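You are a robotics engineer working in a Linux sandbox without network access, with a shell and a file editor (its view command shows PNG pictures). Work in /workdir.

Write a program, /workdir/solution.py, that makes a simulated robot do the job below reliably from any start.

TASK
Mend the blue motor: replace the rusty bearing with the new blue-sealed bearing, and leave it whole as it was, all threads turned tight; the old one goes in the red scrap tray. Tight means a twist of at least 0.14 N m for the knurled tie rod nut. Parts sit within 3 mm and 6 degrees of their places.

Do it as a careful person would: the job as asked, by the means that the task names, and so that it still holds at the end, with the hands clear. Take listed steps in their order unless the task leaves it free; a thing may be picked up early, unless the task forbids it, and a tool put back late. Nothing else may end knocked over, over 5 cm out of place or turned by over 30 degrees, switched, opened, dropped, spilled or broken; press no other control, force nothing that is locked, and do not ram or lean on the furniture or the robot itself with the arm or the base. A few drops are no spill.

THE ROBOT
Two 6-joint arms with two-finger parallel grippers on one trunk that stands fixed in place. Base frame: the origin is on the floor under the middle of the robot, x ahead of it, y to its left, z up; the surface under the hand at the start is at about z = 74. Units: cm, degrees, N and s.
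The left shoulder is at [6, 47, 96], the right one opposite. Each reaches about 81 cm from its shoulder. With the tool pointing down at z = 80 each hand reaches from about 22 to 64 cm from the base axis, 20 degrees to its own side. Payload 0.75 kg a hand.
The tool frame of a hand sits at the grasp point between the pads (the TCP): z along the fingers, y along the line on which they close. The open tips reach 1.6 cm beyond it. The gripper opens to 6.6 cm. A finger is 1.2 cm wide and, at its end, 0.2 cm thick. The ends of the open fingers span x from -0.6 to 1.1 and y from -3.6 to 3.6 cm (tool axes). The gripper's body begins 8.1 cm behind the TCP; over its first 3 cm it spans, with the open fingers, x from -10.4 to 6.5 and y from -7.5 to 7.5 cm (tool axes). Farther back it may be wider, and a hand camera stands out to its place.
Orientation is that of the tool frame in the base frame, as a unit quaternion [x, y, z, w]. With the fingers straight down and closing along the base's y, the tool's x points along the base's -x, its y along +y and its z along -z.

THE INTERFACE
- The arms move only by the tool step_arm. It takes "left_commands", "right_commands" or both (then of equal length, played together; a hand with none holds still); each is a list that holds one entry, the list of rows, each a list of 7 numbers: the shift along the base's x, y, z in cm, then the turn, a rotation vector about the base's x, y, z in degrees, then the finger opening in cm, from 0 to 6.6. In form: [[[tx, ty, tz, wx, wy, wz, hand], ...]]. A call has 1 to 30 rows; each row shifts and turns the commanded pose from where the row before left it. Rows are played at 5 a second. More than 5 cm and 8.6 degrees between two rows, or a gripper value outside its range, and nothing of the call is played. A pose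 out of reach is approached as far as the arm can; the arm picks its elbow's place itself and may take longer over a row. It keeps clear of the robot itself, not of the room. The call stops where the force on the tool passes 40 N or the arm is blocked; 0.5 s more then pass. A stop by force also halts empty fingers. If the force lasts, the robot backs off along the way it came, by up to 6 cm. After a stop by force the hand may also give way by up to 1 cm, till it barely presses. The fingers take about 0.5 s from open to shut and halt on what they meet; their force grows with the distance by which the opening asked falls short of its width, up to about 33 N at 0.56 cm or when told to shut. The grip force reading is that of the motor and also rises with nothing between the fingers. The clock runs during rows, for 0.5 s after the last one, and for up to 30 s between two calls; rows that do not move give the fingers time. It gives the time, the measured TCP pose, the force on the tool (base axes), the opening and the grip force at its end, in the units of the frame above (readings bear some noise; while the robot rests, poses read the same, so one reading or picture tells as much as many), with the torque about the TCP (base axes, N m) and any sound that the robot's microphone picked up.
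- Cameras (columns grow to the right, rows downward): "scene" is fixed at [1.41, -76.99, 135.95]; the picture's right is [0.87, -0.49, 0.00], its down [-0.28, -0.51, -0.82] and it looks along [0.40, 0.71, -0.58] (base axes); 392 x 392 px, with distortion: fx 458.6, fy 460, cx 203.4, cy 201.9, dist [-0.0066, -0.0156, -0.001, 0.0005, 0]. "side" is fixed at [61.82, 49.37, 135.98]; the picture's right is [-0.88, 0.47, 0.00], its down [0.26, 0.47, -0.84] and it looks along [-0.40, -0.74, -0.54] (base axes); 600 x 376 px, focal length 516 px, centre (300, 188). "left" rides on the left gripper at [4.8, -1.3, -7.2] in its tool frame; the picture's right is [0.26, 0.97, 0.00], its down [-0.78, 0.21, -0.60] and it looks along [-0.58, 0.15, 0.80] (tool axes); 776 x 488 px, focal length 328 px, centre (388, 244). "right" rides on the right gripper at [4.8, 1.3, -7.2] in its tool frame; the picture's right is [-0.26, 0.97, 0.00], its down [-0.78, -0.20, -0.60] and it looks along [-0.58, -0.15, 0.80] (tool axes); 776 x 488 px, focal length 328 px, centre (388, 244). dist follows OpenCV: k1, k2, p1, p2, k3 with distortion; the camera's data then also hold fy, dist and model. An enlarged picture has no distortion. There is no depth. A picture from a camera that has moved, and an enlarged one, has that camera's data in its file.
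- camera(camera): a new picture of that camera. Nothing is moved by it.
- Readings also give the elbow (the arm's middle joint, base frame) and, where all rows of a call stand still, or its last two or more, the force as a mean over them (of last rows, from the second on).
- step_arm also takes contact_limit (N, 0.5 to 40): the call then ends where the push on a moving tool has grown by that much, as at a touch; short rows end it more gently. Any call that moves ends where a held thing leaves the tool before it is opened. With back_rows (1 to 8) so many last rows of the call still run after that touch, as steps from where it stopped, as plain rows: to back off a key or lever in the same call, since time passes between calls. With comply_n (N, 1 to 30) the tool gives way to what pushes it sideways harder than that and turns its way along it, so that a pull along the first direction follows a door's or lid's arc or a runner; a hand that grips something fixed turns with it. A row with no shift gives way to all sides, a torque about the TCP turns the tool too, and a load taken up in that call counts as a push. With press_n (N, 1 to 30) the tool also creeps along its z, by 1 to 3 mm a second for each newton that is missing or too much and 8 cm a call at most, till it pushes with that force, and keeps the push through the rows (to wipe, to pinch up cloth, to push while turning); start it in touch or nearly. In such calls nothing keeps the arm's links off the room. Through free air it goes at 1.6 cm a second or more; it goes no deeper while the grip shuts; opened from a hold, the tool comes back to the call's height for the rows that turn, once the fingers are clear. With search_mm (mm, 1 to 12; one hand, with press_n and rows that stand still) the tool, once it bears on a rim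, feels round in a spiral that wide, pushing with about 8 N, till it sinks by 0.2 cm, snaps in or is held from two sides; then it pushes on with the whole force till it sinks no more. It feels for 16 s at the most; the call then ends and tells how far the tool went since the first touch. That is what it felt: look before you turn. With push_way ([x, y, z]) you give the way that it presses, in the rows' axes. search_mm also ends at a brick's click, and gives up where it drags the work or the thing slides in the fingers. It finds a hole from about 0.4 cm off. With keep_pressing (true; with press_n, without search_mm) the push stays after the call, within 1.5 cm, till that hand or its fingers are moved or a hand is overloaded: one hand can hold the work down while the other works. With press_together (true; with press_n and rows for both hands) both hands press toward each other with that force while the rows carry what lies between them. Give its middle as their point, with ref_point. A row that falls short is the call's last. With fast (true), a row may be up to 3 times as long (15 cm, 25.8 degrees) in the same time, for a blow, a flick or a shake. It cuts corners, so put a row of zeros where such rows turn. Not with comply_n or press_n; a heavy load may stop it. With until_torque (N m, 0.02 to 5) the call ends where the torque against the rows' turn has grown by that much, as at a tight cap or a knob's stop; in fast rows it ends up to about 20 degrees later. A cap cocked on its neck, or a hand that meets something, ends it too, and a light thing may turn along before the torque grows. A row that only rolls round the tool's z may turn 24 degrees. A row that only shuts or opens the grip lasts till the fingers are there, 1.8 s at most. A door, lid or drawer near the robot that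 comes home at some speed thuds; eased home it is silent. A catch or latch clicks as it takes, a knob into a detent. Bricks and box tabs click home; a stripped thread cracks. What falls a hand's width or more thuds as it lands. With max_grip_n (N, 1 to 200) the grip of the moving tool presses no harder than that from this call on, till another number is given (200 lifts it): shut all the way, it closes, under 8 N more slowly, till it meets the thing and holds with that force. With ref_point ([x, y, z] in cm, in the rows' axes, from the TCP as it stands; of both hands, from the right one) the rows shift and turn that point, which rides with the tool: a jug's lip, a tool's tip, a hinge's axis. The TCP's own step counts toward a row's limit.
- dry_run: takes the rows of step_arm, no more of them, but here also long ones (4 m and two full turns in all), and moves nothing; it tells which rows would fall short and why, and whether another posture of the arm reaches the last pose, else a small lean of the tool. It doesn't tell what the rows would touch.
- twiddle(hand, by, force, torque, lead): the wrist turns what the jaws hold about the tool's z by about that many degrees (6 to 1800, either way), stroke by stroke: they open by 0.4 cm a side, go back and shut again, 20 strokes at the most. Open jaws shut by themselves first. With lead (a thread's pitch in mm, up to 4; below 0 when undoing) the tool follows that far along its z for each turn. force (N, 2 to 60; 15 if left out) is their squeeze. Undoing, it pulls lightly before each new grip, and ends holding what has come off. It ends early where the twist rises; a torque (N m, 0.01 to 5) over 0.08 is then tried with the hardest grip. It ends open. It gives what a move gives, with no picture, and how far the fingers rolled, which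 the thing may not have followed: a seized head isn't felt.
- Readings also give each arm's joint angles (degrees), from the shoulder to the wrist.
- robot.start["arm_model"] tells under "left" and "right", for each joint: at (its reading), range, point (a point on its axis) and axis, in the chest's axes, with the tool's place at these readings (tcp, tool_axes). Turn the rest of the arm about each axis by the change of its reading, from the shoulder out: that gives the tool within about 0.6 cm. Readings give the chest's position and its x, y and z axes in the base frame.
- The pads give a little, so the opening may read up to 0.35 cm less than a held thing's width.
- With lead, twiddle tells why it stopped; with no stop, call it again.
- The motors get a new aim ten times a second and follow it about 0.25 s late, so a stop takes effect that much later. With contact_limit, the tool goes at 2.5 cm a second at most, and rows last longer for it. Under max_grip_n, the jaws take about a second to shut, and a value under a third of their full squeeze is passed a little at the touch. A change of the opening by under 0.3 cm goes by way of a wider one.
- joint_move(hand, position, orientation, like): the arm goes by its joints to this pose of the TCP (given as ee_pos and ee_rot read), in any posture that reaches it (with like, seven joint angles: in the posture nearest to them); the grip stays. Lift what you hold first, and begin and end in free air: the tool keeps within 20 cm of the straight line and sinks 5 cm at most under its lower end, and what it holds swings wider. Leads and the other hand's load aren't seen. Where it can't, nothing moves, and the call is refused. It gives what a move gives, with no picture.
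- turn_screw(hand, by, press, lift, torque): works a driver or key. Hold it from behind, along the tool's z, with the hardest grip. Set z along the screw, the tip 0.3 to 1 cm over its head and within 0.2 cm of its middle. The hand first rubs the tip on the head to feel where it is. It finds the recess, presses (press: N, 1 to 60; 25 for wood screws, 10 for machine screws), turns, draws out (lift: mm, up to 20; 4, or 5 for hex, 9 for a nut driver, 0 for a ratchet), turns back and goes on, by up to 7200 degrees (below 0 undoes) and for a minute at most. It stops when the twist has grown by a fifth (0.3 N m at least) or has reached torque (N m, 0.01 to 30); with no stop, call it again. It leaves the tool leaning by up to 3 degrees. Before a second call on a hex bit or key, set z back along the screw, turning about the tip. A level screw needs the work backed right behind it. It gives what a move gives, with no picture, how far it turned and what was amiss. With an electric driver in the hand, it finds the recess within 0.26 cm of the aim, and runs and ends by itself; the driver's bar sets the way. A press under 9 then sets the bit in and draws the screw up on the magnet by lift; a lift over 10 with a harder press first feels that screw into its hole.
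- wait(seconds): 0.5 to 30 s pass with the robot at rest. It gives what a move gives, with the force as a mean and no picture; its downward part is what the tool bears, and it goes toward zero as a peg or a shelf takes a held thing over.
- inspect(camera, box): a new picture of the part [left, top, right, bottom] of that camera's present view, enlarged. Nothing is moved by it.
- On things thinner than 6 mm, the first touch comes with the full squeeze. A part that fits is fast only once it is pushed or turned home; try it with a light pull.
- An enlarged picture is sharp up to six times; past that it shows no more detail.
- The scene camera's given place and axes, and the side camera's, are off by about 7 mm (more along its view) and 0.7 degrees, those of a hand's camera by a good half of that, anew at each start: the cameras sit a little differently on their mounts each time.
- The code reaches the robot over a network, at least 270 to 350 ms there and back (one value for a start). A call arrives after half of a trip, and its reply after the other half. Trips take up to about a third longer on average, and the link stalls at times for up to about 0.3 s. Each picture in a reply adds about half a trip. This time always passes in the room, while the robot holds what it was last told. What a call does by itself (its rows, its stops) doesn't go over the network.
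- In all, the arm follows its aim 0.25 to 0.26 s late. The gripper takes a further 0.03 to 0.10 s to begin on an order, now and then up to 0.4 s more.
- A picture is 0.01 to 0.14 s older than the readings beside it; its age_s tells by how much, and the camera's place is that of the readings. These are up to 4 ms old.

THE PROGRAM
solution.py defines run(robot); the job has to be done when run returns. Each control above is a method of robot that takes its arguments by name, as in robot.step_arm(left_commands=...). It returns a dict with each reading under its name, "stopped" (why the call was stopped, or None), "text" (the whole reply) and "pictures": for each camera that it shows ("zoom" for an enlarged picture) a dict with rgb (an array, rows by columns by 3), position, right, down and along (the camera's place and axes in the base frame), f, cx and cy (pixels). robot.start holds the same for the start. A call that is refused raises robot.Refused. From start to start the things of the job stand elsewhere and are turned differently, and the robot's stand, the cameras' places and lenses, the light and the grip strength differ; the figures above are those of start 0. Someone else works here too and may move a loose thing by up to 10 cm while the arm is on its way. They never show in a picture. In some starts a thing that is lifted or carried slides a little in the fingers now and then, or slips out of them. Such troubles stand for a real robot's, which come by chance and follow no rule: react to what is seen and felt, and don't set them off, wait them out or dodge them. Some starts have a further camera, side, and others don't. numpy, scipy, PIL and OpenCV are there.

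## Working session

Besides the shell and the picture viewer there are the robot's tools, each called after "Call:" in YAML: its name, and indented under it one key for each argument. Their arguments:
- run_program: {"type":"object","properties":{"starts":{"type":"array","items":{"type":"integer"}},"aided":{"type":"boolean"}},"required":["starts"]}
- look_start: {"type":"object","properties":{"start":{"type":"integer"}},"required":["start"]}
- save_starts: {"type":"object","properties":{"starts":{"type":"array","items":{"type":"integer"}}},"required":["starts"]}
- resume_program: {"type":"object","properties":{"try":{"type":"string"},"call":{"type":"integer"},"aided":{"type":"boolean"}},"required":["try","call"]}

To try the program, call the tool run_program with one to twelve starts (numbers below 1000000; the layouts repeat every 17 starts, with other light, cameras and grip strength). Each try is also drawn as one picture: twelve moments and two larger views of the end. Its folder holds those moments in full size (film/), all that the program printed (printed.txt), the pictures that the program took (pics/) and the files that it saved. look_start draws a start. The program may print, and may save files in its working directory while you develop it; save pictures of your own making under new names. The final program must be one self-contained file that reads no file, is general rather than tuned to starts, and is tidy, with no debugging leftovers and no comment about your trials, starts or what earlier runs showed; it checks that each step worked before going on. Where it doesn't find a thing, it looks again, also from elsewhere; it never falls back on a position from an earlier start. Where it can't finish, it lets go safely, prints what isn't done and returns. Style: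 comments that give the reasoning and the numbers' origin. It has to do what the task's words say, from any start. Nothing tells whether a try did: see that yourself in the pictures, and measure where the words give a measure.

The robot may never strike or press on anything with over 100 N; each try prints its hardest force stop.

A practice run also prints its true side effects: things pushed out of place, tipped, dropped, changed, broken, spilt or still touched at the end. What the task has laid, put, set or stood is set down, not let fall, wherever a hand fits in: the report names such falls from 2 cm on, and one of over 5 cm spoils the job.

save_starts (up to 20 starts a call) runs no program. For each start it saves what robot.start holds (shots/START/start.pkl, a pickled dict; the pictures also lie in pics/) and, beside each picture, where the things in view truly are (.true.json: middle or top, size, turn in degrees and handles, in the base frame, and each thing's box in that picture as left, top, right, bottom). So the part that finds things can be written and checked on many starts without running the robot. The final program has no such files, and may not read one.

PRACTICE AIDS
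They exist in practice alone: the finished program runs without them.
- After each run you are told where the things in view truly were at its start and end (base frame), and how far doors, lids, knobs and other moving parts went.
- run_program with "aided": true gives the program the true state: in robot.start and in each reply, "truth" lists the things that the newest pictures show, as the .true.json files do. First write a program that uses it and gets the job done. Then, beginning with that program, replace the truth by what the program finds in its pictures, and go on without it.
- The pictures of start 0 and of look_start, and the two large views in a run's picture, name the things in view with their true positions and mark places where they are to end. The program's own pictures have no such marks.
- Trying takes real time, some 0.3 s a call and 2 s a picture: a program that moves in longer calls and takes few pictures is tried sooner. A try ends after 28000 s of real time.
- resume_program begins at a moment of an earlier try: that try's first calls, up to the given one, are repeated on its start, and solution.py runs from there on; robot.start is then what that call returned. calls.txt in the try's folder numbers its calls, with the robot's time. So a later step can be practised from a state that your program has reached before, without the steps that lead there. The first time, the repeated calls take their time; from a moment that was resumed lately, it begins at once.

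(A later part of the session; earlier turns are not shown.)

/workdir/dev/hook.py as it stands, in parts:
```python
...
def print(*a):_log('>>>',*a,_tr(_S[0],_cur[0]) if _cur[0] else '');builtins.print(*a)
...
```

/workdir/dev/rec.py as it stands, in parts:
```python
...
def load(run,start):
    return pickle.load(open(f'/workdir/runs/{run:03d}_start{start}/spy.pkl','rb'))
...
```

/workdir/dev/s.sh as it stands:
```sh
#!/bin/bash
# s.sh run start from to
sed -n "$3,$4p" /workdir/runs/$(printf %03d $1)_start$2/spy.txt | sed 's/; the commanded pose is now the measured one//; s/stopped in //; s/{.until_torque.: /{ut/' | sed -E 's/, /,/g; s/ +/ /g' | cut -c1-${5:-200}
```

Call:
run_program:
  starts: [51,52,53,54,55,56,57,61,63,64,65,66]
  aided: true

```text
start 51: the program ran to its end; ended at 736 s after 361 calls; force stops 0; side effects: none; picture: runs/026_start51/film.png
truly, at the start (base frame, cm): blue-sealed bearing middle [46.6, -11.9, 74.5], turned -38.0 degrees; end shield middle [37.0, 0.0, 85.0], turned -90.0 degrees; cream fan middle [37.0, 0.0, 88.3], turned -90.0 degrees; blue fan cowl middle [37.0, 0.0, 87.5], turned -90.0 degrees; scrap top [32.5, -24.1, 74.4], turned 73.0 degrees; red scrap tray middle [32.5, -24.1, 75.5], turned 73.0 degrees; leaflet middle [64.3, -22.3, 87.3], turned -95.0 degrees
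truly, at the end (base frame, cm): blue-sealed bearing middle [46.6, -11.9, 74.5], turned -38.0 degrees; end shield middle [37.0, 0.0, 85.0], turned -90.0 degrees; knurled tie rod nut middle [37.0, 4.5, 86.1], turned 93.0 degrees; knurled tie rod nut middle [37.0, -4.5, 85.6], turned -90.0 degrees; cream fan middle [33.0, 17.9, 75.3], turned -94.0 degrees; blue fan cowl middle [47.2, 16.1, 77.9], turned -93.0 degrees; scrap top [32.5, -24.1, 74.4], turned 73.0 degrees; red scrap tray middle [32.5, -24.1, 75.5], turned 73.0 degrees; leaflet middle [64.3, -22.3, 87.3], turned -95.0 degrees
cowl: the left arm was stopped: slip
nut: the left arm was stopped: slip
nut: the left arm was stopped: stopped in row 17 (left hand): the held thing left the tool; the commanded pose is now the measured one
nut: the left arm was stopped: slip
nut: the left arm was stopped: slip
nut: the left arm was stopped: slip
nut: the left arm was stopped: slip
nut: the left arm was stopped: slip

start 52: the program ran to its end; ended at 301 s after 124 calls; force stops 0; side effects: none; picture: runs/026_start52/film.png
truly, at the start (base frame, cm): blue-sealed bearing middle [41.8, -0.6, 74.5], turned 129.0 degrees; end shield middle [42.0, 15.0, 85.0], turned -90.0 degrees; cream fan middle [42.0, 15.0, 88.3], turned -90.0 degrees; blue fan cowl middle [42.0, 15.0, 87.5], turned -90.0 degrees; scrap top [35.5, -13.6, 74.4], turned -121.0 degrees; red scrap tray middle [35.5, -13.6, 75.5], turned -121.0 degrees
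truly, at the end (base frame, cm): blue-sealed bearing middle [41.8, -0.6, 74.5], turned 129.0 degrees; end shield middle [41.9, 15.0, 85.0], turned -90.0 degrees; knurled tie rod nut middle [42.0, 19.5, 85.6], turned -90.0 degrees; knurled tie rod nut middle [45.9, -0.5, 75.0], turned 41.0 degrees; cream fan middle [38.3, 33.2, 75.3], turned -58.0 degrees; blue fan cowl middle [52.1, 31.2, 77.9], turned -59.0 degrees; rusty bearing middle [42.0, 15.0, 84.9], turned -90.0 degrees; scrap top [35.5, -13.6, 74.4], turned -121.0 degrees; red scrap tray middle [35.5, -13.6, 75.5], turned -121.0 degrees; leaflet middle [70.6, -20.6, 87.3], turned -100.0 degrees
cowl: the left arm was stopped: stopped in row 10 (left hand): the held thing left the tool; the commanded pose is now the measured one
nut: the left arm was stopped: slip
nut: the left arm was stopped: stopped in row 13 (left hand): the held thing left the tool; the commanded pose is now the measured one
nut: the nut has left the fingers
nut: the left arm was stopped: stopped in row 1 (left hand): the held thing left the tool; the commanded pose is now the measured one
CRASH l last):
  File "hook", line 84, in run
  File "solution.py", line 1493, in run
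    Job(robot).work()
    ~~~~~~~~~~~~~~~^^
  File "drop2", line 24, in _work
  File "solution.py", line 1452, in persist
    raise Trouble(f"giving up at the {part.shape.name}")
<run_path>.Trouble: giving up at the nut

start 53: the program ran to its end; ended at 488 s after 219 calls; force stops 0; side effects: none; picture: runs/026_start53/film.png
truly, at the start (base frame, cm): blue-sealed bearing middle [38.3, 0.1, 74.5], turned 3.0 degrees; end shield middle [37.0, 15.0, 85.0], turned -90.0 degrees; cream fan middle [37.0, 15.0, 88.3], turned -90.0 degrees; blue fan cowl middle [37.0, 15.0, 87.5], turned -90.0 degrees; scrap top [33.8, -16.3, 74.4], turned -65.0 degrees; red scrap tray middle [33.8, -16.3, 75.5], turned -65.0 degrees
truly, at the end (base frame, cm): blue-sealed bearing middle [38.3, 0.1, 74.5], turned 3.0 degrees; end shield middle [37.0, 15.0, 85.0], turned -90.0 degrees; knurled tie rod nut middle [33.6, 27.6, 75.1], turned 43.0 degrees; knurled tie rod nut middle [37.0, 10.5, 85.6], turned -90.0 degrees; cream fan middle [37.2, 33.1, 75.3], turned -59.0 degrees; blue fan cowl middle [53.3, 25.0, 77.9], turned -74.0 degrees; rusty bearing middle [37.0, 15.0, 84.9], turned -90.0 degrees; scrap top [33.8, -16.3, 74.4], turned -65.0 degrees; red scrap tray middle [33.8, -16.3, 75.5], turned -65.0 degrees
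cowl: the left arm was stopped: slip
nut: the left arm was stopped: slip
nut: the left arm was stopped: stopped in row 17 (left hand): the held thing left the tool; the commanded pose is now the measured one
nut: the left arm was stopped: slip
nut: the left arm was stopped: slip
nut: no hand gets at the fallen nut
nut: no hand gets at the fallen nut
nut: no hand gets at the fallen nut
CRASH l last):
  File "hook", line 84, in run
  File "solution.py", line 1493, in run
    Job(robot).work()
    ~~~~~~~~~~~~~~~^^
  File "drop2", line 24, in _work
  File "solution.py", line 1452, in persist
    raise Trouble(f"giving up at the {part.shape.name}")
<run_path>.Trouble: giving up at the nut

start 54: the program ran to its end; ended at 858 s after 388 calls; force stops 0; side effects: none; picture: runs/026_start54/film.png
truly, at the start (base frame, cm): blue-sealed bearing middle [28.6, -4.4, 74.5], turned -165.0 degrees; cream fan middle [42.0, 0.0, 88.3], turned -90.0 degrees; blue fan cowl middle [42.0, 0.0, 87.5], turned -90.0 degrees; scrap top [32.2, -21.1, 74.4], turned -104.0 degrees; red scrap tray middle [32.2, -21.1, 75.5], turned -104.0 degrees
truly, at the end (base frame, cm): blue-sealed bearing middle [28.6, -4.4, 74.5], turned -165.0 degrees; end shield middle [42.0, 0.0, 85.0], turned -90.0 degrees; knurled tie rod nut middle [42.0, 4.5, 85.6], turned -90.0 degrees; knurled tie rod nut middle [42.0, -4.5, 86.1], turned -32.0 degrees; cream fan middle [50.3, 18.1, 75.3], turned -102.0 degrees; blue fan cowl middle [36.3, 18.1, 77.9], turned -77.0 degrees; scrap top [32.2, -21.1, 74.4], turned -104.0 degrees; red scrap tray middle [32.2, -21.1, 75.5], turned -104.0 degrees; leaflet middle [71.9, -35.3, 87.3], turned -90.0 degrees
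cowl: the left arm was stopped: slip
cowl: the left arm was stopped: stopped in row 13 (left hand): the held thing left the tool; the commanded pose is now the measured one
nut: the right arm was stopped: slip
nut: the right arm was stopped: stopped in row 8 (right hand): the held thing left the tool; the commanded pose is now the measured one
nut: the right arm was stopped: slip
nut: the right arm was stopped: stopped in row 17 (right hand): the held thing left the tool; the commanded pose is now the measured one
nut: the right arm was stopped: slip
nut: the right arm was stopped: slip

start 55: the program ran to its end; ended at 958 s after 476 calls; force stops 0; side effects: none; picture: runs/026_start55/film.png
truly, at the start (base frame, cm): blue-sealed bearing middle [36.7, -2.2, 74.5], turned -157.0 degrees; cream fan middle [47.0, 10.0, 88.3], turned -90.0 degrees; blue fan cowl middle [47.0, 10.0, 87.5], turned -90.0 degrees; scrap top [50.3, -20.9, 74.4], turned -116.0 degrees; red scrap tray middle [50.3, -20.9, 75.5], turned -116.0 degrees
truly, at the end (base frame, cm): blue-sealed bearing middle [36.7, -2.2, 74.5], turned -157.0 degrees; end shield middle [47.0, 10.0, 85.0], turned -90.0 degrees; knurled tie rod nut middle [47.0, 14.5, 85.6], turned -90.0 degrees; knurled tie rod nut middle [47.0, 5.5, 85.6], turned -90.0 degrees; cream fan middle [57.0, 15.5, 79.0], turned -113.0 degrees; blue fan cowl middle [37.1, 26.0, 77.9], turned -69.0 degrees; scrap top [50.3, -20.9, 74.4], turned -116.0 degrees; red scrap tray middle [50.3, -20.9, 75.5], turned -116.0 degrees
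cowl: the left arm was stopped: stopped in row 12 (left hand): the held thing left the tool; the commanded pose is now the measured one
fan: the left arm was stopped: slip
fan: the fan is nowhere to be seen
fan: the fan is nowhere to be seen
fan: the fan is nowhere to be seen
CRASH l last):
  File "hook", line 84, in run
  File "solution.py", line 1493, in run
    Job(robot).work()
    ~~~~~~~~~~~~~~~^^
  File "drop2", line 16, in _work
  File "solution.py", line 1452, in persist
    raise Trouble(f"giving up at the {part.shape.name}")
<run_path>.Trouble: giving up at the fan

start 56: the program ran to its end; ended at 786 s after 409 calls; force stops 0; side effects: none; picture: runs/026_start56/film.png
truly, at the start (base frame, cm): blue-sealed bearing middle [30.8, -3.1, 74.5], turned 103.0 degrees; end shield middle [37.0, 10.0, 85.0], turned -90.0 degrees; knurled tie rod nut middle [37.0, 14.5, 85.6], turned -90.0 degrees; knurled tie rod nut middle [37.0, 5.5, 85.6], turned -90.0 degrees; cream fan middle [37.0, 10.0, 88.3], turned -90.0 degrees; blue fan cowl middle [37.0, 10.0, 87.5], turned -90.0 degrees; scrap top [33.7, -24.8, 74.4], turned -69.0 degrees; red scrap tray middle [33.7, -24.8, 75.5], turned -69.0 degrees; leaflet middle [65.5, -3.4, 87.3], turned -80.0 degrees
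truly, at the end (base frame, cm): blue-sealed bearing middle [30.8, -3.1, 74.5], turned 103.0 degrees; end shield middle [37.0, 10.0, 85.0], turned -90.0 degrees; knurled tie rod nut middle [37.0, 14.5, 85.6], turned -90.0 degrees; knurled tie rod nut middle [37.0, 5.5, 86.1], turned -122.0 degrees; cream fan middle [32.8, 27.6, 75.3], turned -62.0 degrees; blue fan cowl middle [46.6, 25.6, 77.9], turned -76.0 degrees; scrap top [33.7, -24.8, 74.4], turned -69.0 degrees; leaflet middle [65.5, -3.4, 87.3], turned -80.0 degrees; red scrap tray middle [33.7, -24.8, 75.5], turned -69.0 degrees
cowl: the left arm was stopped: slip
fan: the left arm was stopped: slip
nut: the left arm was stopped: slip
nut: the left arm was stopped: slip
nut: the left arm was stopped: stopped in row 17 (left hand): the held thing left the tool; the commanded pose is now the measured one
nut: the left arm was stopped: slip
nut: the left arm was stopped: slip
nut: the left arm was stopped: slip
nut: the left arm was stopped: slip

start 57: the program ran to its end; ended at 916 s after 426 calls; force stops 0; side effects: none; picture: runs/026_start57/film.png
truly, at the start (base frame, cm): blue-sealed bearing middle [34.1, -11.3, 74.5], turned 104.0 degrees; cream fan middle [42.0, 10.0, 88.3], turned -90.0 degrees; blue fan cowl middle [42.0, 10.0, 87.5], turned -90.0 degrees; scrap top [40.6, -24.7, 74.4], turned -94.0 degrees; red scrap tray middle [40.6, -24.7, 75.5], turned -94.0 degrees; leaflet middle [63.4, -10.4, 87.3], turned -87.0 degrees
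truly, at the end (base frame, cm): blue-sealed bearing middle [34.1, -11.3, 74.5], turned 104.0 degrees; end shield middle [42.0, 10.0, 85.0], turned -90.0 degrees; knurled tie rod nut middle [42.0, 14.5, 85.6], turned -90.0 degrees; knurled tie rod nut middle [27.9, 21.9, 75.0], turned -101.0 degrees; cream fan middle [38.3, 27.0, 75.3], turned -167.0 degrees; blue fan cowl middle [52.1, 25.8, 77.9], turned -35.0 degrees; scrap top [40.6, -24.7, 74.4], turned -94.0 degrees; red scrap tray middle [40.6, -24.7, 75.5], turned -94.0 degrees
cowl: the left arm was stopped: slip
fan: the left arm was stopped: slip
nut: the left arm was stopped: slip
nut: the left arm was stopped: slip
nut: the fingers lost the nut
nut: the right arm was stopped: slip
nut: the nut has left the fingers
nut: the right arm was stopped: stopped in row 1 (right hand): the held thing left the tool; the commanded pose is now the measured one
nut: the left arm was stopped: slip

start 61: the program ran to its end; ended at 579 s after 273 calls; force stops 0; side effects: none; picture: runs/026_start61/film.png
truly, at the start (base frame, cm): blue-sealed bearing middle [29.2, 12.2, 74.5], turned -115.0 degrees; knurled tie rod nut middle [42.0, 0.5, 85.6], turned -90.0 degrees; cream fan middle [42.0, 5.0, 88.3], turned -90.0 degrees; blue fan cowl middle [42.0, 5.0, 87.5], turned -90.0 degrees; scrap top [36.8, -26.5, 74.4], turned -123.0 degrees; red scrap tray middle [36.8, -26.5, 75.5], turned -123.0 degrees
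truly, at the end (base frame, cm): blue-sealed bearing middle [29.2, 12.2, 74.5], turned -115.0 degrees; end shield middle [42.0, 5.0, 85.0], turned -90.0 degrees; knurled tie rod nut middle [43.2, 28.5, 75.1], turned 140.0 degrees; knurled tie rod nut middle [42.0, 0.5, 85.6], turned -90.0 degrees; cream fan middle [34.0, 21.0, 75.3], turned -45.0 degrees; blue fan cowl middle [48.0, 22.8, 77.9], turned -75.0 degrees; scrap top [36.8, -26.5, 74.4], turned -123.0 degrees; red scrap tray middle [36.8, -26.5, 75.5], turned -123.0 degrees
nut: the left arm was stopped: slip
nut: the nut didn't come along
nut: the left arm was stopped: stopped in row 4 (left hand): the held thing left the tool; the commanded pose is now the measured one
nut: the left arm was stopped: slip
nut: the left arm was stopped: stopped in row 12 (left hand): the held thing left the tool; the commanded pose is now the measured one
nut: the left arm was stopped: slip
nut: the fingers lost the nut
nut: the left arm was stopped: slip
nut: no hand gets at the fallen nut
nut: no hand gets at the fallen nut
nut: no hand gets at the fallen nut
CRASH l last):
  File "hook", line 84, in run
  File "solution.py", line 1493, in run
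    Job(robot).work()
    ~~~~~~~~~~~~~~~^^
  File "drop2", line 26, in _work
  File "solution.py", line 1452, in persist
    raise Trouble(f"giving up at the {part.shape.name}")
<run_path>.Trouble: giving up at the nut

start 63: the program ran to its end; ended at 795 s after 394 calls; force stops 1, the hardest at 40 N; side effects: none; picture: runs/026_start63/film.png
truly, at the start (base frame, cm): blue-sealed bearing middle [57.5, 11.8, 74.5], turned 58.0 degrees; cream fan middle [42.0, 5.0, 88.3], turned -90.0 degrees; blue fan cowl middle [42.0, 5.0, 87.5], turned -90.0 degrees; scrap top [32.0, -25.2, 74.4], turned -99.0 degrees; red bus ring middle [30.0, 91.0, 76.8], turned -90.0 degrees; red scrap tray middle [32.0, -25.2, 75.5], turned -99.0 degrees; blue bus ring middle [46.0, 91.0, 76.8], turned -90.0 degrees; ring rest middle [38.0, 100.0, 74.7], turned -90.0 degrees
truly, at the end (base frame, cm): blue-sealed bearing middle [57.5, 11.8, 74.5], turned 58.0 degrees; end shield middle [42.0, 5.0, 85.0], turned -90.0 degrees; knurled tie rod nut middle [42.0, 9.5, 85.6], turned -90.0 degrees; knurled tie rod nut middle [42.0, 0.5, 86.1], turned -112.0 degrees; cream fan middle [46.0, 22.9, 75.3], turned -78.0 degrees; blue fan cowl middle [32.0, 21.1, 77.9], turned -93.0 degrees; scrap top [32.0, -25.2, 74.4], turned -99.0 degrees; red scrap tray middle [32.0, -25.2, 75.5], turned -99.0 degrees; leaflet middle [73.6, -15.9, 87.3], turned -97.0 degrees
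nut: the left arm was stopped: slip
nut: the left arm was stopped: slip
nut: the left arm was stopped: stopped in row 17 (left hand): the held thing left the tool; the commanded pose is now the measured one
nut: the left arm was stopped: stopped in row 11 (left hand): the force on the tool passed its limit at 40 N (the readings are from after the stop); the commanded pose is now the measured one
nut: the left arm was stopped: slip
nut: the left arm was stopped: slip
nut: the left arm was stopped: slip
nut: the left arm was stopped: stopped in row 11 (left hand): the held thing left the tool; the commanded pose is now the measured one
nut: the left arm was stopped: slip

start 64: the program ran to its end; ended at 979 s after 461 calls; force stops 0; side effects: none; picture: runs/026_start64/film.png
truly, at the start (base frame, cm): blue-sealed bearing middle [46.0, 2.0, 74.5], turned -57.0 degrees; end shield middle [42.0, 15.0, 85.0], turned -90.0 degrees; knurled tie rod nut middle [42.0, 10.5, 85.6], turned -90.0 degrees; cream fan middle [42.0, 15.0, 88.3], turned -90.0 degrees; blue fan cowl middle [42.0, 15.0, 87.5], turned -90.0 degrees; scrap top [36.8, -9.5, 74.4], turned 22.0 degrees; red scrap tray middle [36.8, -9.5, 75.5], turned 22.0 degrees; leaflet middle [62.1, -20.3, 87.3], turned -83.0 degrees
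truly, at the end (base frame, cm): blue-sealed bearing middle [46.0, 2.0, 74.5], turned -57.0 degrees; end shield middle [42.0, 15.0, 85.0], turned -90.0 degrees; knurled tie rod nut middle [42.0, 19.5, 85.6], turned -90.0 degrees; knurled tie rod nut middle [42.0, 10.5, 85.6], turned -90.0 degrees; cream fan middle [53.2, 16.7, 78.8], turned -85.0 degrees; blue fan cowl middle [52.2, 31.1, 77.9], turned -61.0 degrees; scrap top [36.8, -9.5, 74.4], turned 22.0 degrees; leaflet middle [62.1, -20.3, 87.3], turned -83.0 degrees; red scrap tray middle [36.8, -9.5, 75.5], turned 22.0 degrees
fan: the left arm was stopped: slip
fan: the fan is nowhere to be seen
fan: the fan is nowhere to be seen
fan: the fan is nowhere to be seen
CRASH l last):
  File "hook", line 84, in run
  File "solution.py", line 1493, in run
    Job(robot).work()
    ~~~~~~~~~~~~~~~^^
  File "drop2", line 16, in _work
  File "solution.py", line 1452, in persist
    raise Trouble(f"giving up at the {part.shape.name}")
<run_path>.Trouble: giving up at the fan

start 65: the program ran to its end; ended at 816 s after 389 calls; force stops 0; side effects: none; picture: runs/026_start65/film.png
truly, at the start (base frame, cm): blue-sealed bearing middle [24.0, 21.0, 74.5], turned -1.0 degrees; end shield middle [37.0, 15.0, 85.0], turned -90.0 degrees; cream fan middle [37.0, 15.0, 88.3], turned -90.0 degrees; blue fan cowl middle [37.0, 15.0, 87.5], turned -90.0 degrees; scrap top [33.1, -8.4, 74.4], turned 162.0 degrees
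truly, at the end (base frame, cm): blue-sealed bearing middle [24.0, 21.0, 74.5], turned -1.0 degrees; end shield middle [37.0, 15.0, 85.0], turned -90.0 degrees; knurled tie rod nut middle [40.7, 33.8, 75.1], turned 133.0 degrees; knurled tie rod nut middle [37.0, 10.5, 85.6], turned -90.0 degrees; cream fan middle [30.3, 33.8, 75.3], turned -43.0 degrees; blue fan cowl middle [47.8, 31.1, 77.9], turned -60.0 degrees; scrap top [33.1, -8.4, 74.4], turned 162.0 degrees; red scrap tray middle [33.1, -8.4, 75.5], turned 162.0 degrees
fan: the left arm was stopped: slip
nut: the left arm was stopped: slip
nut: the left arm was stopped: stopped in row 12 (left hand): the held thing left the tool; the commanded pose is now the measured one
nut: the left arm was stopped: slip
nut: the left arm was stopped: stopped in row 11 (left hand): the held thing left the tool; the commanded pose is now the measured one
nut: the left arm was stopped: slip
nut: the left arm was stopped: slip
nut: the left arm was stopped: stopped in row 17 (left hand): the held thing left the tool; the commanded pose is now the measured one
nut: the left arm was stopped: slip
nut: the left arm was stopped: stopped in row 13 (left hand): the held thing left the tool; the commanded pose is now the measured one
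nut: no hand gets at the fallen nut
CRASH l last):
  File "hook", line 84, in run
  File "solution.py", line 1493, in run
    Job(robot).work()
    ~~~~~~~~~~~~~~~^^
  File "drop2", line 24, in _work
  File "solution.py", line 1452, in persist
    raise Trouble(f"giving up at the {part.shape.name}")
<run_path>.Trouble: giving up at the nut

start 66: the program ran to its end; ended at 890 s after 432 calls; force stops 0; side effects: none; picture: runs/026_start66/film.png
truly, at the start (base frame, cm): blue-sealed bearing middle [27.5, -11.4, 74.5], turned 151.0 degrees; knurled tie rod nut middle [37.0, 9.5, 85.6], turned -90.0 degrees; cream fan middle [37.0, 5.0, 88.3], turned -90.0 degrees; blue fan cowl middle [37.0, 5.0, 87.5], turned -90.0 degrees; scrap top [38.7, -13.5, 74.4], turned 82.0 degrees; red scrap tray middle [38.7, -13.5, 75.5], turned 82.0 degrees; leaflet middle [64.3, -27.1, 87.3], turned -73.0 degrees
truly, at the end (base frame, cm): blue-sealed bearing middle [27.5, -11.4, 74.5], turned 151.0 degrees; end shield middle [37.0, 5.0, 85.0], turned -90.0 degrees; knurled tie rod nut middle [37.0, 9.5, 86.1], turned 46.0 degrees; knurled tie rod nut middle [37.0, 0.5, 85.6], turned -90.0 degrees; cream fan middle [33.2, 22.5, 75.3], turned -34.0 degrees; blue fan cowl middle [46.8, 21.1, 77.9], turned -62.0 degrees; scrap top [38.7, -13.5, 74.4], turned 82.0 degrees; red scrap tray middle [38.7, -13.5, 75.5], turned 82.0 degrees; leaflet middle [64.3, -27.1, 87.3], turned -73.0 degrees
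cowl: the left arm was stopped: slip
fan: the left arm was stopped: slip
nut: the left arm was stopped: slip
nut: the left arm was stopped: slip
nut: the left arm was stopped: stopped in row 12 (left hand): the held thing left the tool; the commanded pose is now the measured one
nut: the left arm was stopped: slip
nut: the left arm was stopped: slip
nut: the left arm was stopped: slip
nut: the left arm was stopped: slip
```

```bash
cd /workdir; cat > dev/l.sh <<'E'
#!/bin/bash
# l.sh run start pattern lines : log after a pattern, shortened
awk -v p="$3" '$0~p{f=1} f' /workdir/runs/$(printf %03d $1)_start$2/log.txt | grep -v "examine_fallen\|sighting .* None\|^  *File\|^    [a-z~^]" | sed -E 's/ fits\[.*//; s/slant\[[^]]*\] //; s/ +/ /g; s/the (left|right) arm was stopped: //; s/; the commanded.*//' | cut -c1-${5:-150} | head -${4:-40}
E
chmod +x dev/l.sh; dev/l.sh 26 52 "SLIP nut" 50; echo; dev/l.sh 26 63 "40 N" 6; grep -B12 "40 N" runs/026_start63/log.txt | cut -c1-170 | head -14
```

```text
>>> SLIP nut [42.21, 10.65, 92.87]
>>> nut: slip T[42.0, 10.5, 86.1] y23.0 t0
[92 t227] let_go [left,nut]
[95 t233] park [nut]
 [95 t233] search [nut]
 [98 t237] sighting nut -> [ 31.2 -14.93 74.05] y0.0 t0.0 q0.55 
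 [99 t237] examine nut -> True [42.28 10.59 84.81] y89.5 t0.0 q0.98 T[42.0, 10.5, 86.1] y23.0 t0 pic19
 [101 t242] examine nut -> True [42.18 10.63 85.17] y89.5 t0.0 q0.85 T[42.0, 10.5, 86.1] y23.0 t0 pic20
 [103 t245] examine nut -> True [42.13 10.54 85.2 ] y89.5 t0.0 q0.86 T[42.0, 10.5, 86.1] y23.0 t0 pic21
 [104 t247] approach nut -> True roll 90 lean 0.2 stretch 52.8 miss [-0.06 -0.01 0.06]
 [104 t247] unscrew [left,nut]
 ! 107 stopped in row 13 (left hand): the held thing left the tool
>>> nut: stopped in row 13 (left hand): the held thing left the tool
[107 t256] let_go [left,nut]
[110 t262] park [nut]
 [112 t266] examine nut -> False T[42.2, 10.1, 86.3] y49.0 t33 pic22
 [112 t266] search [nut]
 [114 t271] sighting nut -> [ 31.47 -14.93 74.05] y0.0 t0.0 q0.54 
 [115 t271] examine nut -> False T[42.2, 10.1, 86.3] y49.0 t33 pic24
 [116 t271] examine nut -> True [42.1 10.81 85.72] y84.5 t33.9 q0.95 T[42.2, 10.1, 86.3] y49.0 t33 pic25
 [116 t271] approach nut -> False 
 [116 t271] upend [nut]
 [118 t282] examine nut -> True [42.09 10.68 85.76] y84.5 t33.9 q0.95 T[42.2, 10.1, 86.3] y49.0 t33 pic26
 [120 t288] examine nut -> True [42.08 10.67 85.71] y84.5 t33.5 q0.92 T[42.2, 10.1, 86.3] y49.0 t33 pic27
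 [121 t295] approach nut -> True roll -14 lean 0.9 stretch 54.0 miss [ 0.03 -0.01 0.03]
 ! 123 ['heard: thud']
>>> nut: the nut has left the fingers T[42.0, 19.5, 85.6] y-90.0 t0
[123 t300] let_go [left,nut]
 ! 124 stopped in row 1 (left hand): the held thing left the tool
>>> nut: stopped in row 1 (left hand): the held thing left the tool
Traceback (most recent call last):
<run_path>.Trouble: giving up at the nut

END t 300.8 calls 124 pics 28 cpu 44

 ! 197 stopped in row 11 (left hand): the force on the tool passed its limit at 40 N (the readings are from after the []
>>> nut: stopped in row 11 (left hand): the force on the tool passed its limit at 40 N (the readings are from after the stop)
[197 t419] let_go [left,nut]
[200 t425] park [nut]
 [203 t430] examine nut -> True [41.77 0.49 85.56] y-89.2 t0.0 q0.92 T[42.0, 0.5, 86.1] y-75.0 t0 pic34
 [206 t434] examine nut -> True [41.75 0.47 85.63] y-89.2 t0.0 q0.94 T[42.0, 0.5, 86.1] y-75.0 t0 pic35
    [178 t381] examine nut -> True [41.83  0.48 85.57] y-29.1 t0.0 q0.88 slant[ 3.75 -2.84] T[42.0, 0.5, 86.1] y-75.0 t0 pic30 fits[0.88]
    [180 t383] examine nut -> True [41.76  0.45 85.6 ] y-29.1 t0.0 q0.93 slant[ 3.74 -2.87] T[42.0, 0.5, 86.1] y-75.0 t0 pic31 fits[0.93]
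  [182 t388] approach nut -> True roll 83 lean 0.2 stretch 59.5 miss [-0.05 -0.06 -0.13]
  [182 t388] unscrew [left,nut]
      ! 186 stopped in row 17 (left hand): the held thing left the tool; the commanded pose is now the measured one []
>>> nut: the left arm was stopped: stopped in row 17 (left hand): the held thing left the tool; the commanded pose is now the measured one T[42.0, 0.5, 86.1] y-82.0 t0
[186 t398] let_go [left,nut]
[189 t404] park [nut]
    [191 t406] examine nut -> True [41.84  0.44 85.58] y-89.2 t0.0 q0.92 slant[ 3.74 -2.85] T[42.0, 0.5, 86.1] y-82.0 t0 pic32 fits[0.92]
    [193 t409] examine nut -> True [41.81  0.44 85.54] y-89.2 t0.0 q0.93 slant[ 3.73 -2.87] T[42.0, 0.5, 86.1] y-82.0 t0 pic33 fits[0.93]
  [194 t411] approach nut -> True roll 83 lean 0.1 stretch 59.6 miss [ 0.04 -0.01  0.11]
  [194 t411] unscrew [left,nut]
      ! 197 stopped in row 11 (left hand): the force on the tool passed its limit at 40 N (the readings are from after the []
>>> nut: the left arm was stopped: stopped in row 11 (left hand): the force on the tool passed its limit at 40 N (the readings are from after the stop); the commanded pos
```

```bash
cd /workdir && for s in 55 64; do dev/l.sh 26 $s "SLIP fan" 12; grep -B3 "SLIP fan" runs/026_start$s/log.txt | cut -c1-150; done; python3 - <<'E'
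from PIL import Image
ims=[Image.open(f'/workdir/runs/026_start{s}/film.png') for s in (55,64,53,61)]
print(ims[0].size)
E
ls runs/026_start55/film | head -20
```

```text
>>> SLIP fan [48.18, 12.7, 93.85]
>>> fan: slip T[56.0, 16.7, 80.4] y-115.0 t58
[63 t128] let_go [left,fan]
[66 t133] park [fan]
 [66 t133] search [fan]
 [69 t135] examine fan -> False T[57.0, 15.5, 79.0] y-113.0 t72 pic18
 [70 t135] examine fan -> False T[57.0, 15.5, 79.0] y-113.0 t72 pic19
 [74 t146] examine fan -> False T[57.0, 15.5, 79.0] y-113.0 t72 pic21
 [75 t146] examine fan -> False T[57.0, 15.5, 79.0] y-113.0 t72 pic22
 [79 t157] examine fan -> False T[57.0, 15.5, 79.0] y-113.0 t72 pic24
 [80 t157] examine fan -> False T[57.0, 15.5, 79.0] y-113.0 t72 pic25
 [84 t169] examine fan -> False T[57.0, 15.5, 79.0] y-113.0 t72 pic27
  [59 t119] approach fan -> True roll -6 lean 0.1 stretch 57.3 miss [-0.09 -0.02 -0.08]
      ! 61  ['heard: pop']
  [61 t124] set_down [left,[50.99 27.62 74.03] y45.0 t0.0 q1.00]
>>> SLIP fan [48.18, 12.7, 93.85]
>>> SLIP fan [40.77, 18.12, 93.65]
>>> fan: slip T[53.1, 17.3, 79.0] y-86.0 t82
[48 t106] let_go [left,fan]
[51 t111] park [fan]
 [51 t111] search [fan]
 [54 t113] examine fan -> False T[53.2, 16.7, 78.8] y-85.0 t82 pic14
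 [55 t113] examine fan -> False T[53.2, 16.7, 78.8] y-85.0 t82 pic15
 [59 t125] examine fan -> False T[53.2, 16.7, 78.8] y-85.0 t82 pic17
 [60 t125] examine fan -> False T[53.2, 16.7, 78.8] y-85.0 t82 pic18
 [64 t137] examine fan -> False T[53.2, 16.7, 78.8] y-85.0 t82 pic20
 [65 t137] examine fan -> False T[53.2, 16.7, 78.8] y-85.0 t82 pic21
 [69 t149] examine fan -> False T[53.2, 16.7, 78.8] y-85.0 t82 pic23
  [44 t97] approach fan -> True roll -3 lean 0.1 stretch 50.8 miss [-0.02  0.03 -0.04]
      ! 46  ['heard: pop']
  [46 t102] set_down [left,[33.93 31.25 74.18] y45.0 t0.0 q1.00]
>>> SLIP fan [40.77, 18.12, 93.65]
(1280, 1000)
00_0s.png
01_50s.png
02_78s.png
03_117s.png
04_156s.png
05_227s.png
06_288s.png
07_400s.png
08_502s.png
09_692s.png
10_824s.png
11_958s.png
```

```bash
cd /workdir && cat dev/mont.py | head -20; python3 - <<'E'
import pickle,cv2,numpy as np
ims=[]
for s,ids in((55,(17,20,23)),(64,(13,16,19))):
    d=pickle.load(open(f'/workdir/runs/026_start{s}/spy.pkl','rb'))
    ims.append(np.hstack([cv2.resize(cv2.imdecode(d['pics'][i]['pic']['rgb'],1),(560,352)) for i in ids]))
cv2.imwrite('/workdir/pics/o.png',np.vstack(ims))
E
dev/s.sh 26 63 183 200 210
```

```text
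import cv2, numpy as np, sys
def mont(ims,out,cols=2,scale=1.0,labels=None):
    ims=[cv2.imread(i) if isinstance(i,str) else i for i in ims]
    h=max(i.shape[0] for i in ims);w=max(i.shape[1] for i in ims)
    rows=(len(ims)+cols-1)//cols
    o=np.zeros((h*rows,w*cols,3),np.uint8)
    for k,i in enumerate(ims):
        y,x=k//cols*h,k%cols*w
        o[y:y+i.shape[0],x:x+i.shape[1]]=i
        if labels: cv2.putText(o,str(labels[k]),(x+4,y+int(16/scale)),0,0.5/scale,(0,255,255),max(1,int(1/scale)))
    if scale!=1:o=cv2.resize(o,None,fx=scale,fy=scale,interpolation=cv2.INTER_AREA)
    cv2.imwrite(out,o)
if __name__=='__main__':
    fs=sys.argv[4:]
    mont(fs,sys.argv[1],int(sys.argv[2]),float(sys.argv[3]),[f.split('/')[-1][:-4] for f in fs])
183 l t391.0 n13 [0.07,-0.13,0.87,-8.25,-21.19,-225.25] 3.17 -> [41.81,0.43,87.86] F[-3.4,3.8,-1.6] Tz0.02 w3.17 g0.0 T[42.0,0.5,86.1] y-75.0 t0
184 l t392.4 n3 [-0.12,-0.09,1.08,-0.41,-0.67,-0.2] 3.17 -> [41.72,0.47,88.35] F[1.2,-0.7,-1.1] Tz0.03 w3.17 g0.1 T[42.0,0.5,86.1] y-75.0 t0
185 l t393.8 n3 [-0.07,0.02,-0.91,0.59,0.58,0.05] 3.17 -> [41.69,0.49,87.76] F[6.5,-9.7,0.2] Tz-0.02 w3.17 g0.1 T[42.0,0.5,86.1] y-75.0 t0
186 l t398.2 n17 [0.11,0.07,-0.19,9.24,25.3,285.1] 0.0 -> [40.26,-0.51,87.81] F[-2.6,2.9,-0.9] Tz-0.05 w0.01 g25.9 row 17 (left hand): the held thing left the tool T[42.0,0.5,86.1] y-82.0 t0
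187 l t399.3 n0 joint_move -> [40.24,-0.5,87.82] F[-0.1,-1.3,-0.4] Tz0.0 w0.01 g26.2 T[42.0,0.5,86.1] y-82.0 t0
188 l t401.1 n4 [0.0,0.0,0.0,0.0,0.0,0.0] 3.27 -> [40.23,-0.46,87.54] F[1.71,-2.45,-1.03] Tz0.0 w3.3 g0.0 T[42.0,0.5,86.1] y-82.0 t0
189 l t404.2 n11 [-0.21,0.43,10.25,-4.95,-3.3,0.63] 3.27 -> [40.12,-0.36,98.82] F[-9.3,12.2,-4.7] Tz0.0 w3.3 g0.1 T[42.0,0.5,86.1] y-82.0 t0
190 l t406.3 n6 [1.8,0.83,-5.47,4.15,-0.14,-13.27] 3.27 -> [41.84,0.45,93.26] F[-9.7,11.2,-2.7] Tz0.03 w3.3 g0.1 T[42.0,0.5,86.1] y-82.0 t0
191 inspect {'camera': 'left','box': [282,65,503,204]} pic32
192 l t408.8 n5 [0.07,-0.05,-3.33,1.58,1.34,-0.2] 3.27 -> [41.94,0.46,89.99] F[3.0,-4.3,2.6] Tz-0.02 w3.3 g0.1 T[42.0,0.5,86.1] y-82.0 t0
193 inspect {'camera': 'left','box': [287,102,492,231]} pic33
194 l t411.4 n6 [-0.01,-0.21,-0.56,-1.19,-0.95,0.01] 3.27 -> [41.94,0.48,88.0] F[11.9,-13.8,0.8] Tz0.0 w3.3 g0.1 T[42.0,0.5,86.1] y-82.0 t0
195 l t414.9 n13 [0.0,0.05,-0.68,-5.91,-19.31,-225.1] 3.17 -> [42.0,0.49,88.36] F[-9.0,10.1,-1.0] Tz0.01 w3.15 g0.0 T[42.0,0.5,86.1] y-82.0 t0
196 l t416.3 n3 [-0.37,-0.12,0.71,-0.6,-0.22,-0.35] 3.17 -> [41.68,0.52,87.78] F[13.9,-15.1,0.2] Tz-0.01 w3.15 g0.1 T[42.0,0.5,86.1] y-82.0 t0
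197 l t419.4 n17 [0.11,0.15,-0.88,9.92,24.53,285.15] 0.0 -> [41.27,-0.45,87.83] F[10.5,-13.4,5.1] Tz-0.04 w2.01 g33.4 row 11 (left hand): the force on the tool passed its limit at 40 N (the readings are from af
198 l t420.4 n0 joint_move -> [41.26,-0.43,87.84] F[-0.4,0.2,-0.5] Tz-0.05 w2.01 g32.9 T[42.0,0.5,86.1] y-75.0 t1
199 l t422.3 n4 [0.0,0.0,0.0,0.0,0.0,0.0] 3.27 -> [41.26,-0.44,87.86] F[0.88,-1.06,-0.62] Tz0.0 w3.31 g0.0 T[42.0,0.5,86.1] y-75.0 t0
200 l t425.4 n11 [-0.16,0.34,10.39,-5.2,-3.5,0.64] 3.27 -> [41.16,-0.28,99.03] F[-10.0,12.2,-3.0] Tz0.01 w3.31 g0.2 T[42.0,0.5,86.1] y-75.0 t0
```

View /workdir/pics/o.png

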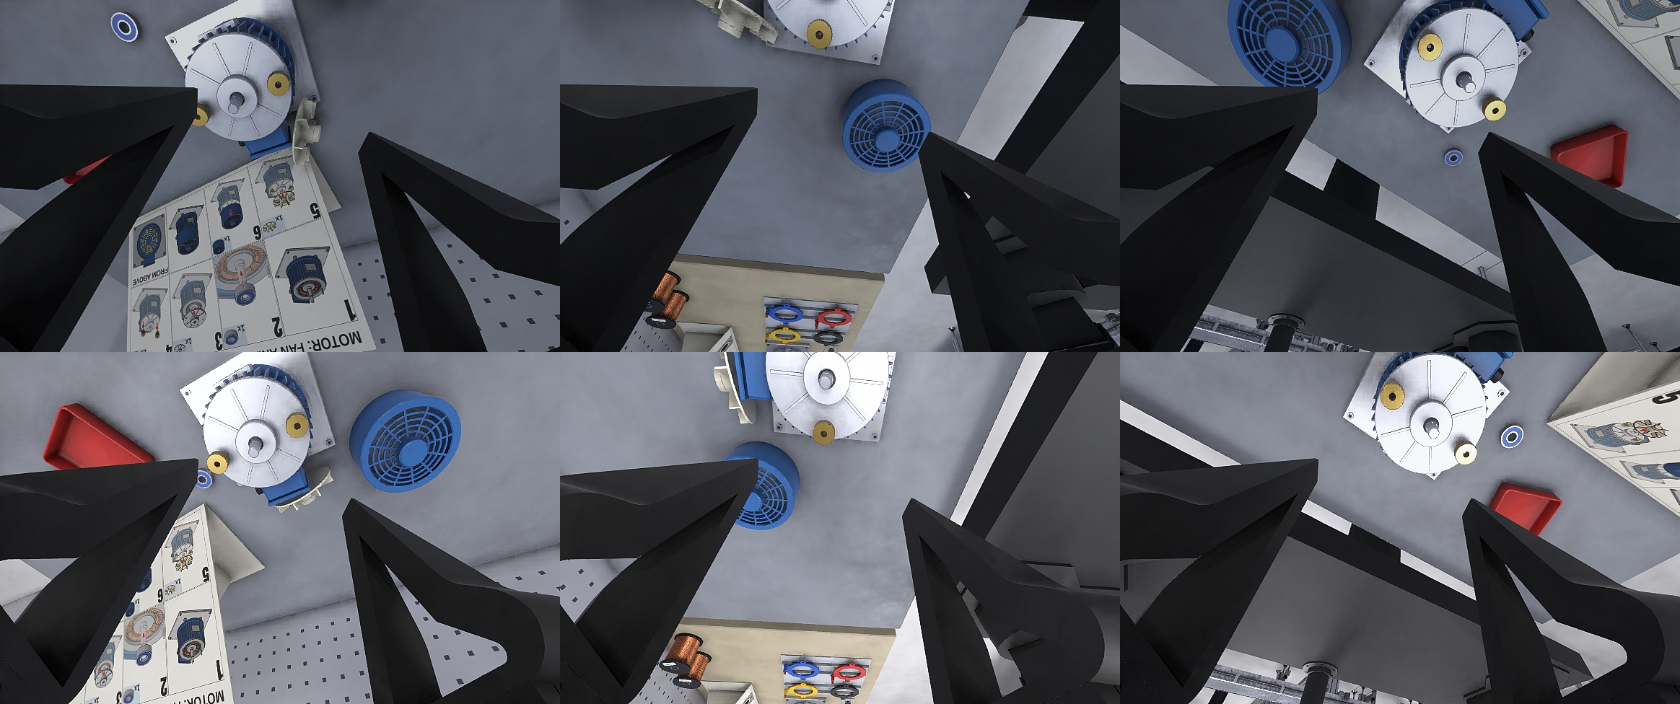

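```bash
cd /workdir && for s in 51 52 53 54 55 56 57 61 63 64 65 66; do grep -B1 -E " n17 .*(285|286)\.[0-9]+\] 0.0" runs/026_start$s/spy.txt | grep -A1 -E "T\[[^]]*86.1\]" | grep -v "^--" | sed -E 's/^([0-9]+) . t[0-9.]+ n([0-9]+) .*-> (\[[^]]*\]) F(\[[^]]*\]) Tz(\S+) w(\S+) g\S+ (.{0,22}).* (T\[.*)$/\1 n\2 \3 Tz\5 w\6 \7 \8/' | sed "s/^/$s /" ; done | head -70
```

```text
51 105 n17 [36.89, 4.55, 87.35] Tz-0.03 w2.04   T[37.0, 4.5, 86.1] y107.0 t0
51 109 n3 [36.93, 4.45, 87.52] Tz0.01 w3.17   T[37.0, 4.5, 86.1] y107.0 t0
51 110 n17 [36.91, 4.41, 87.57] Tz0.0 w2.05   T[37.0, 4.5, 86.1] y31.0 t1
51 127 n3 [36.83, 4.38, 87.7] Tz-0.01 w3.21   T[37.0, 4.5, 86.1] y31.0 t0
51 128 n17 [35.65, 3.22, 87.88] Tz-0.06 w0.01 stopped in row 17 (lef T[37.0, 4.5, 86.1] y-14.0 t0
51 138 n3 [36.7, 4.47, 87.39] Tz0.01 w3.21   T[37.0, 4.5, 86.1] y-1.0 t0
51 139 n17 [36.92, 4.55, 87.53] Tz0.0 w2.08   T[37.0, 4.5, 86.1] y-76.0 t0
51 202 n3 [36.83, 4.43, 87.45] Tz0.0 w3.16   T[37.0, 4.5, 86.1] y-130.0 t0
51 203 n17 [37.04, 5.32, 87.64] Tz-0.18 w1.98   T[37.0, 4.4, 86.2] y62.0 t7
51 220 n3 [36.8, 4.4, 87.5] Tz-0.01 w3.16   T[37.0, 4.5, 86.1] y79.0 t0
51 221 n17 [36.98, 4.75, 87.69] Tz-0.04 w2.09   T[37.0, 4.5, 86.1] y-74.0 t1
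51 288 n3 [36.89, 4.33, 87.63] Tz0.01 w3.14   T[37.0, 4.5, 86.1] y-130.0 t0
51 289 n17 [36.9, 4.34, 87.71] Tz0.04 w2.06   T[37.0, 4.5, 86.2] y153.0 t1
51 306 n3 [36.85, 4.43, 87.52] Tz0.0 w3.17   T[37.0, 4.5, 86.1] y153.0 t0
51 307 n17 [36.9, 4.55, 87.64] Tz-0.14 w2.09   T[37.0, 4.5, 86.1] y153.0 t0
52 87 n17 [42.16, 10.58, 87.66] Tz-0.05 w2.04   T[42.0, 10.5, 86.1] y98.0 t0
52 89 n3 [41.98, 10.59, 87.36] Tz-0.03 w3.13   T[42.0, 10.5, 86.1] y98.0 t0
52 90 n17 [42.18, 10.73, 87.4] Tz-0.08 w2.07   T[42.0, 10.5, 86.1] y23.0 t1
52 106 n3 [42.11, 10.49, 87.54] Tz0.01 w3.19   T[42.0, 10.5, 86.1] y23.0 t0
52 107 n17 [42.22, 11.6, 87.68] Tz-0.04 w0.0 stopped in row 13 (lef T[42.3, 10.2, 86.2] y13.0 t32
53 103 n17 [37.1, 19.63, 87.36] Tz-0.03 w2.05   T[37.0, 19.5, 86.1] y103.0 t0
53 105 n3 [36.97, 19.46, 87.4] Tz0.01 w3.14   T[37.0, 19.5, 86.1] y103.0 t0
53 106 n17 [37.09, 19.63, 87.48] Tz-0.07 w2.14   T[37.0, 19.5, 86.1] y28.0 t0
53 123 n3 [36.97, 19.52, 87.35] Tz-0.04 w3.2   T[37.0, 19.5, 86.1] y28.0 t0
53 124 n17 [35.75, 18.34, 87.43] Tz-0.05 w0.0 stopped in row 17 (lef T[37.0, 19.5, 86.1] y11.0 t0
53 134 n3 [37.13, 19.52, 87.38] Tz-0.06 w3.18   T[37.0, 19.5, 86.1] y11.0 t0
53 135 n17 [37.11, 19.54, 87.39] Tz0.01 w2.11   T[37.0, 19.5, 86.1] y-64.0 t0
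53 197 n3 [37.06, 19.47, 87.48] Tz0.05 w3.18   T[37.0, 19.5, 86.1] y-125.0 t0
53 198 n17 [37.15, 19.26, 87.59] Tz-0.19 w2.08   T[37.0, 19.5, 86.1] y-124.0 t0
54 128 n17 [41.93, -4.85, 87.56] Tz-0.05 w2.04   T[42.0, -4.5, 86.1] y99.0 t0
54 130 n3 [41.87, -4.97, 87.8] Tz0.03 w3.18   T[42.0, -4.5, 86.1] y99.0 t0
54 131 n17 [41.88, -4.82, 87.84] Tz0.05 w2.08   T[42.0, -4.5, 86.1] y20.0 t2
54 287 n3 [42.03, -5.03, 87.86] Tz0.02 w3.27   T[42.0, -4.5, 86.1] y13.0 t0
54 288 n17 [43.3, -5.98, 87.99] Tz0.03 w0.0 stopped in row 17 (rig T[42.0, -4.5, 86.1] y0.0 t0
54 299 n3 [42.08, -4.91, 87.93] Tz0.0 w3.12   T[42.0, -4.5, 86.1] y0.0 t0
54 300 n17 [41.94, -4.85, 87.95] Tz0.0 w2.07   T[42.0, -4.5, 86.2] y-76.0 t1
56 115 n17 [36.62, 5.07, 87.57] Tz-0.04 w2.11   T[37.0, 5.5, 86.1] y103.0 t0
56 117 n3 [36.5, 5.01, 87.58] Tz0.0 w3.2   T[37.0, 5.5, 86.1] y103.0 t0
56 118 n17 [36.66, 5.06, 87.64] Tz0.01 w2.05   T[37.0, 5.5, 86.1] y28.0 t1
56 205 n3 [36.48, 5.07, 87.54] Tz-0.02 w3.18   T[37.0, 5.5, 86.1] y-30.0 t0
56 206 n17 [35.04, 4.02, 87.67] Tz-0.05 w0.01 stopped in row 17 (lef T[37.0, 5.5, 86.1] y-57.0 t0
56 235 n3 [36.47, 5.08, 87.61] Tz-0.02 w3.19   T[37.0, 5.5, 86.1] y-145.0 t0
56 236 n17 [36.6, 5.13, 87.62] Tz-0.03 w2.07   T[37.0, 5.5, 86.1] y142.0 t2
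56 322 n3 [36.39, 4.99, 87.54] Tz0.03 w3.13   T[37.0, 5.5, 86.1] y63.0 t0
56 323 n17 [36.65, 5.21, 87.62] Tz-0.03 w2.08   T[37.0, 5.5, 86.2] y-11.0 t3
56 340 n3 [36.57, 5.02, 87.6] Tz-0.04 w3.19   T[37.0, 5.5, 86.1] y-11.0 t0
56 341 n17 [36.66, 5.04, 87.64] Tz0.03 w2.06   T[37.0, 5.5, 86.2] y-86.0 t1
57 146 n17 [41.87, 5.25, 87.33] Tz-0.02 w2.06   T[42.0, 5.5, 86.1] y106.0 t0
57 148 n3 [41.87, 5.16, 87.37] Tz0.01 w3.19   T[42.0, 5.5, 86.1] y106.0 t0
57 149 n17 [41.92, 5.24, 87.21] Tz-0.05 w2.03   T[42.0, 5.5, 86.1] y32.0 t1
57 165 n3 [41.8, 5.23, 87.22] Tz0.02 w3.19   T[42.0, 5.5, 86.1] y29.0 t0
57 166 n17 [41.82, 5.26, 87.26] Tz0.0 w2.07   T[42.0, 5.5, 86.2] y-47.0 t0
57 229 n3 [41.78, 5.25, 87.28] Tz0.02 w3.23   T[42.0, 5.5, 86.1] y137.0 t0
57 230 n17 [42.02, 5.2, 87.64] Tz0.01 w1.76   T[42.2, 4.3, 86.3] y-7.0 t54
57 395 n3 [41.74, 5.18, 87.47] Tz0.0 w3.16   T[42.0, 5.5, 86.1] y28.0 t0
57 396 n17 [41.91, 5.59, 87.65] Tz-0.02 w2.01   T[42.0, 5.5, 86.1] y-120.0 t1
57 412 n3 [41.74, 5.19, 87.28] Tz0.03 w3.22   T[42.0, 5.5, 86.1] y-121.0 t0
57 413 n17 [41.9, 5.63, 87.42] Tz-0.07 w2.02   T[42.0, 5.4, 86.2] y94.0 t4
61 88 n17 [41.87, 9.51, 87.56] Tz-0.02 w2.04   T[42.0, 9.5, 86.1] y98.0 t0
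61 90 n3 [41.65, 9.43, 87.46] Tz0.01 w3.15   T[42.0, 9.5, 86.1] y98.0 t0
61 91 n17 [41.9, 9.6, 87.49] Tz-0.01 w2.08   T[42.0, 9.5, 86.1] y23.0 t0
61 121 n17 [41.9, 9.54, 87.48] Tz-0.05 w2.07   T[42.0, 9.5, 86.1] y-126.0 t0
61 137 n3 [41.77, 9.49, 87.28] Tz-0.02 w3.15   T[42.0, 9.5, 86.1] y-116.0 t0
61 138 n17 [41.88, 9.52, 87.32] Tz0.01 w2.09   T[42.0, 9.5, 86.1] y169.0 t1
61 198 n3 [41.87, 9.4, 87.6] Tz0.0 w3.22   T[42.0, 9.5, 86.1] y108.0 t0
61 199 n17 [42.9, 11.05, 87.49] Tz-0.04 w0.01 stopped in row 12 (lef T[42.0, 9.5, 86.1] y-14.0 t0
61 211 n3 [41.67, 9.48, 87.5] Tz-0.02 w3.22   T[42.0, 9.5, 86.1] y8.0 t0
61 212 n17 [41.88, 9.63, 87.63] Tz-0.01 w2.07   T[42.0, 9.5, 86.2] y-67.0 t0
61 228 n3 [41.72, 9.48, 87.55] Tz0.0 w3.18   T[42.0, 9.5, 86.1] y-65.0 t0
61 229 n17 [41.83, 8.79, 87.86] Tz-0.06 w1.73   T[41.9, 9.7, 86.4] y164.0 t9
```

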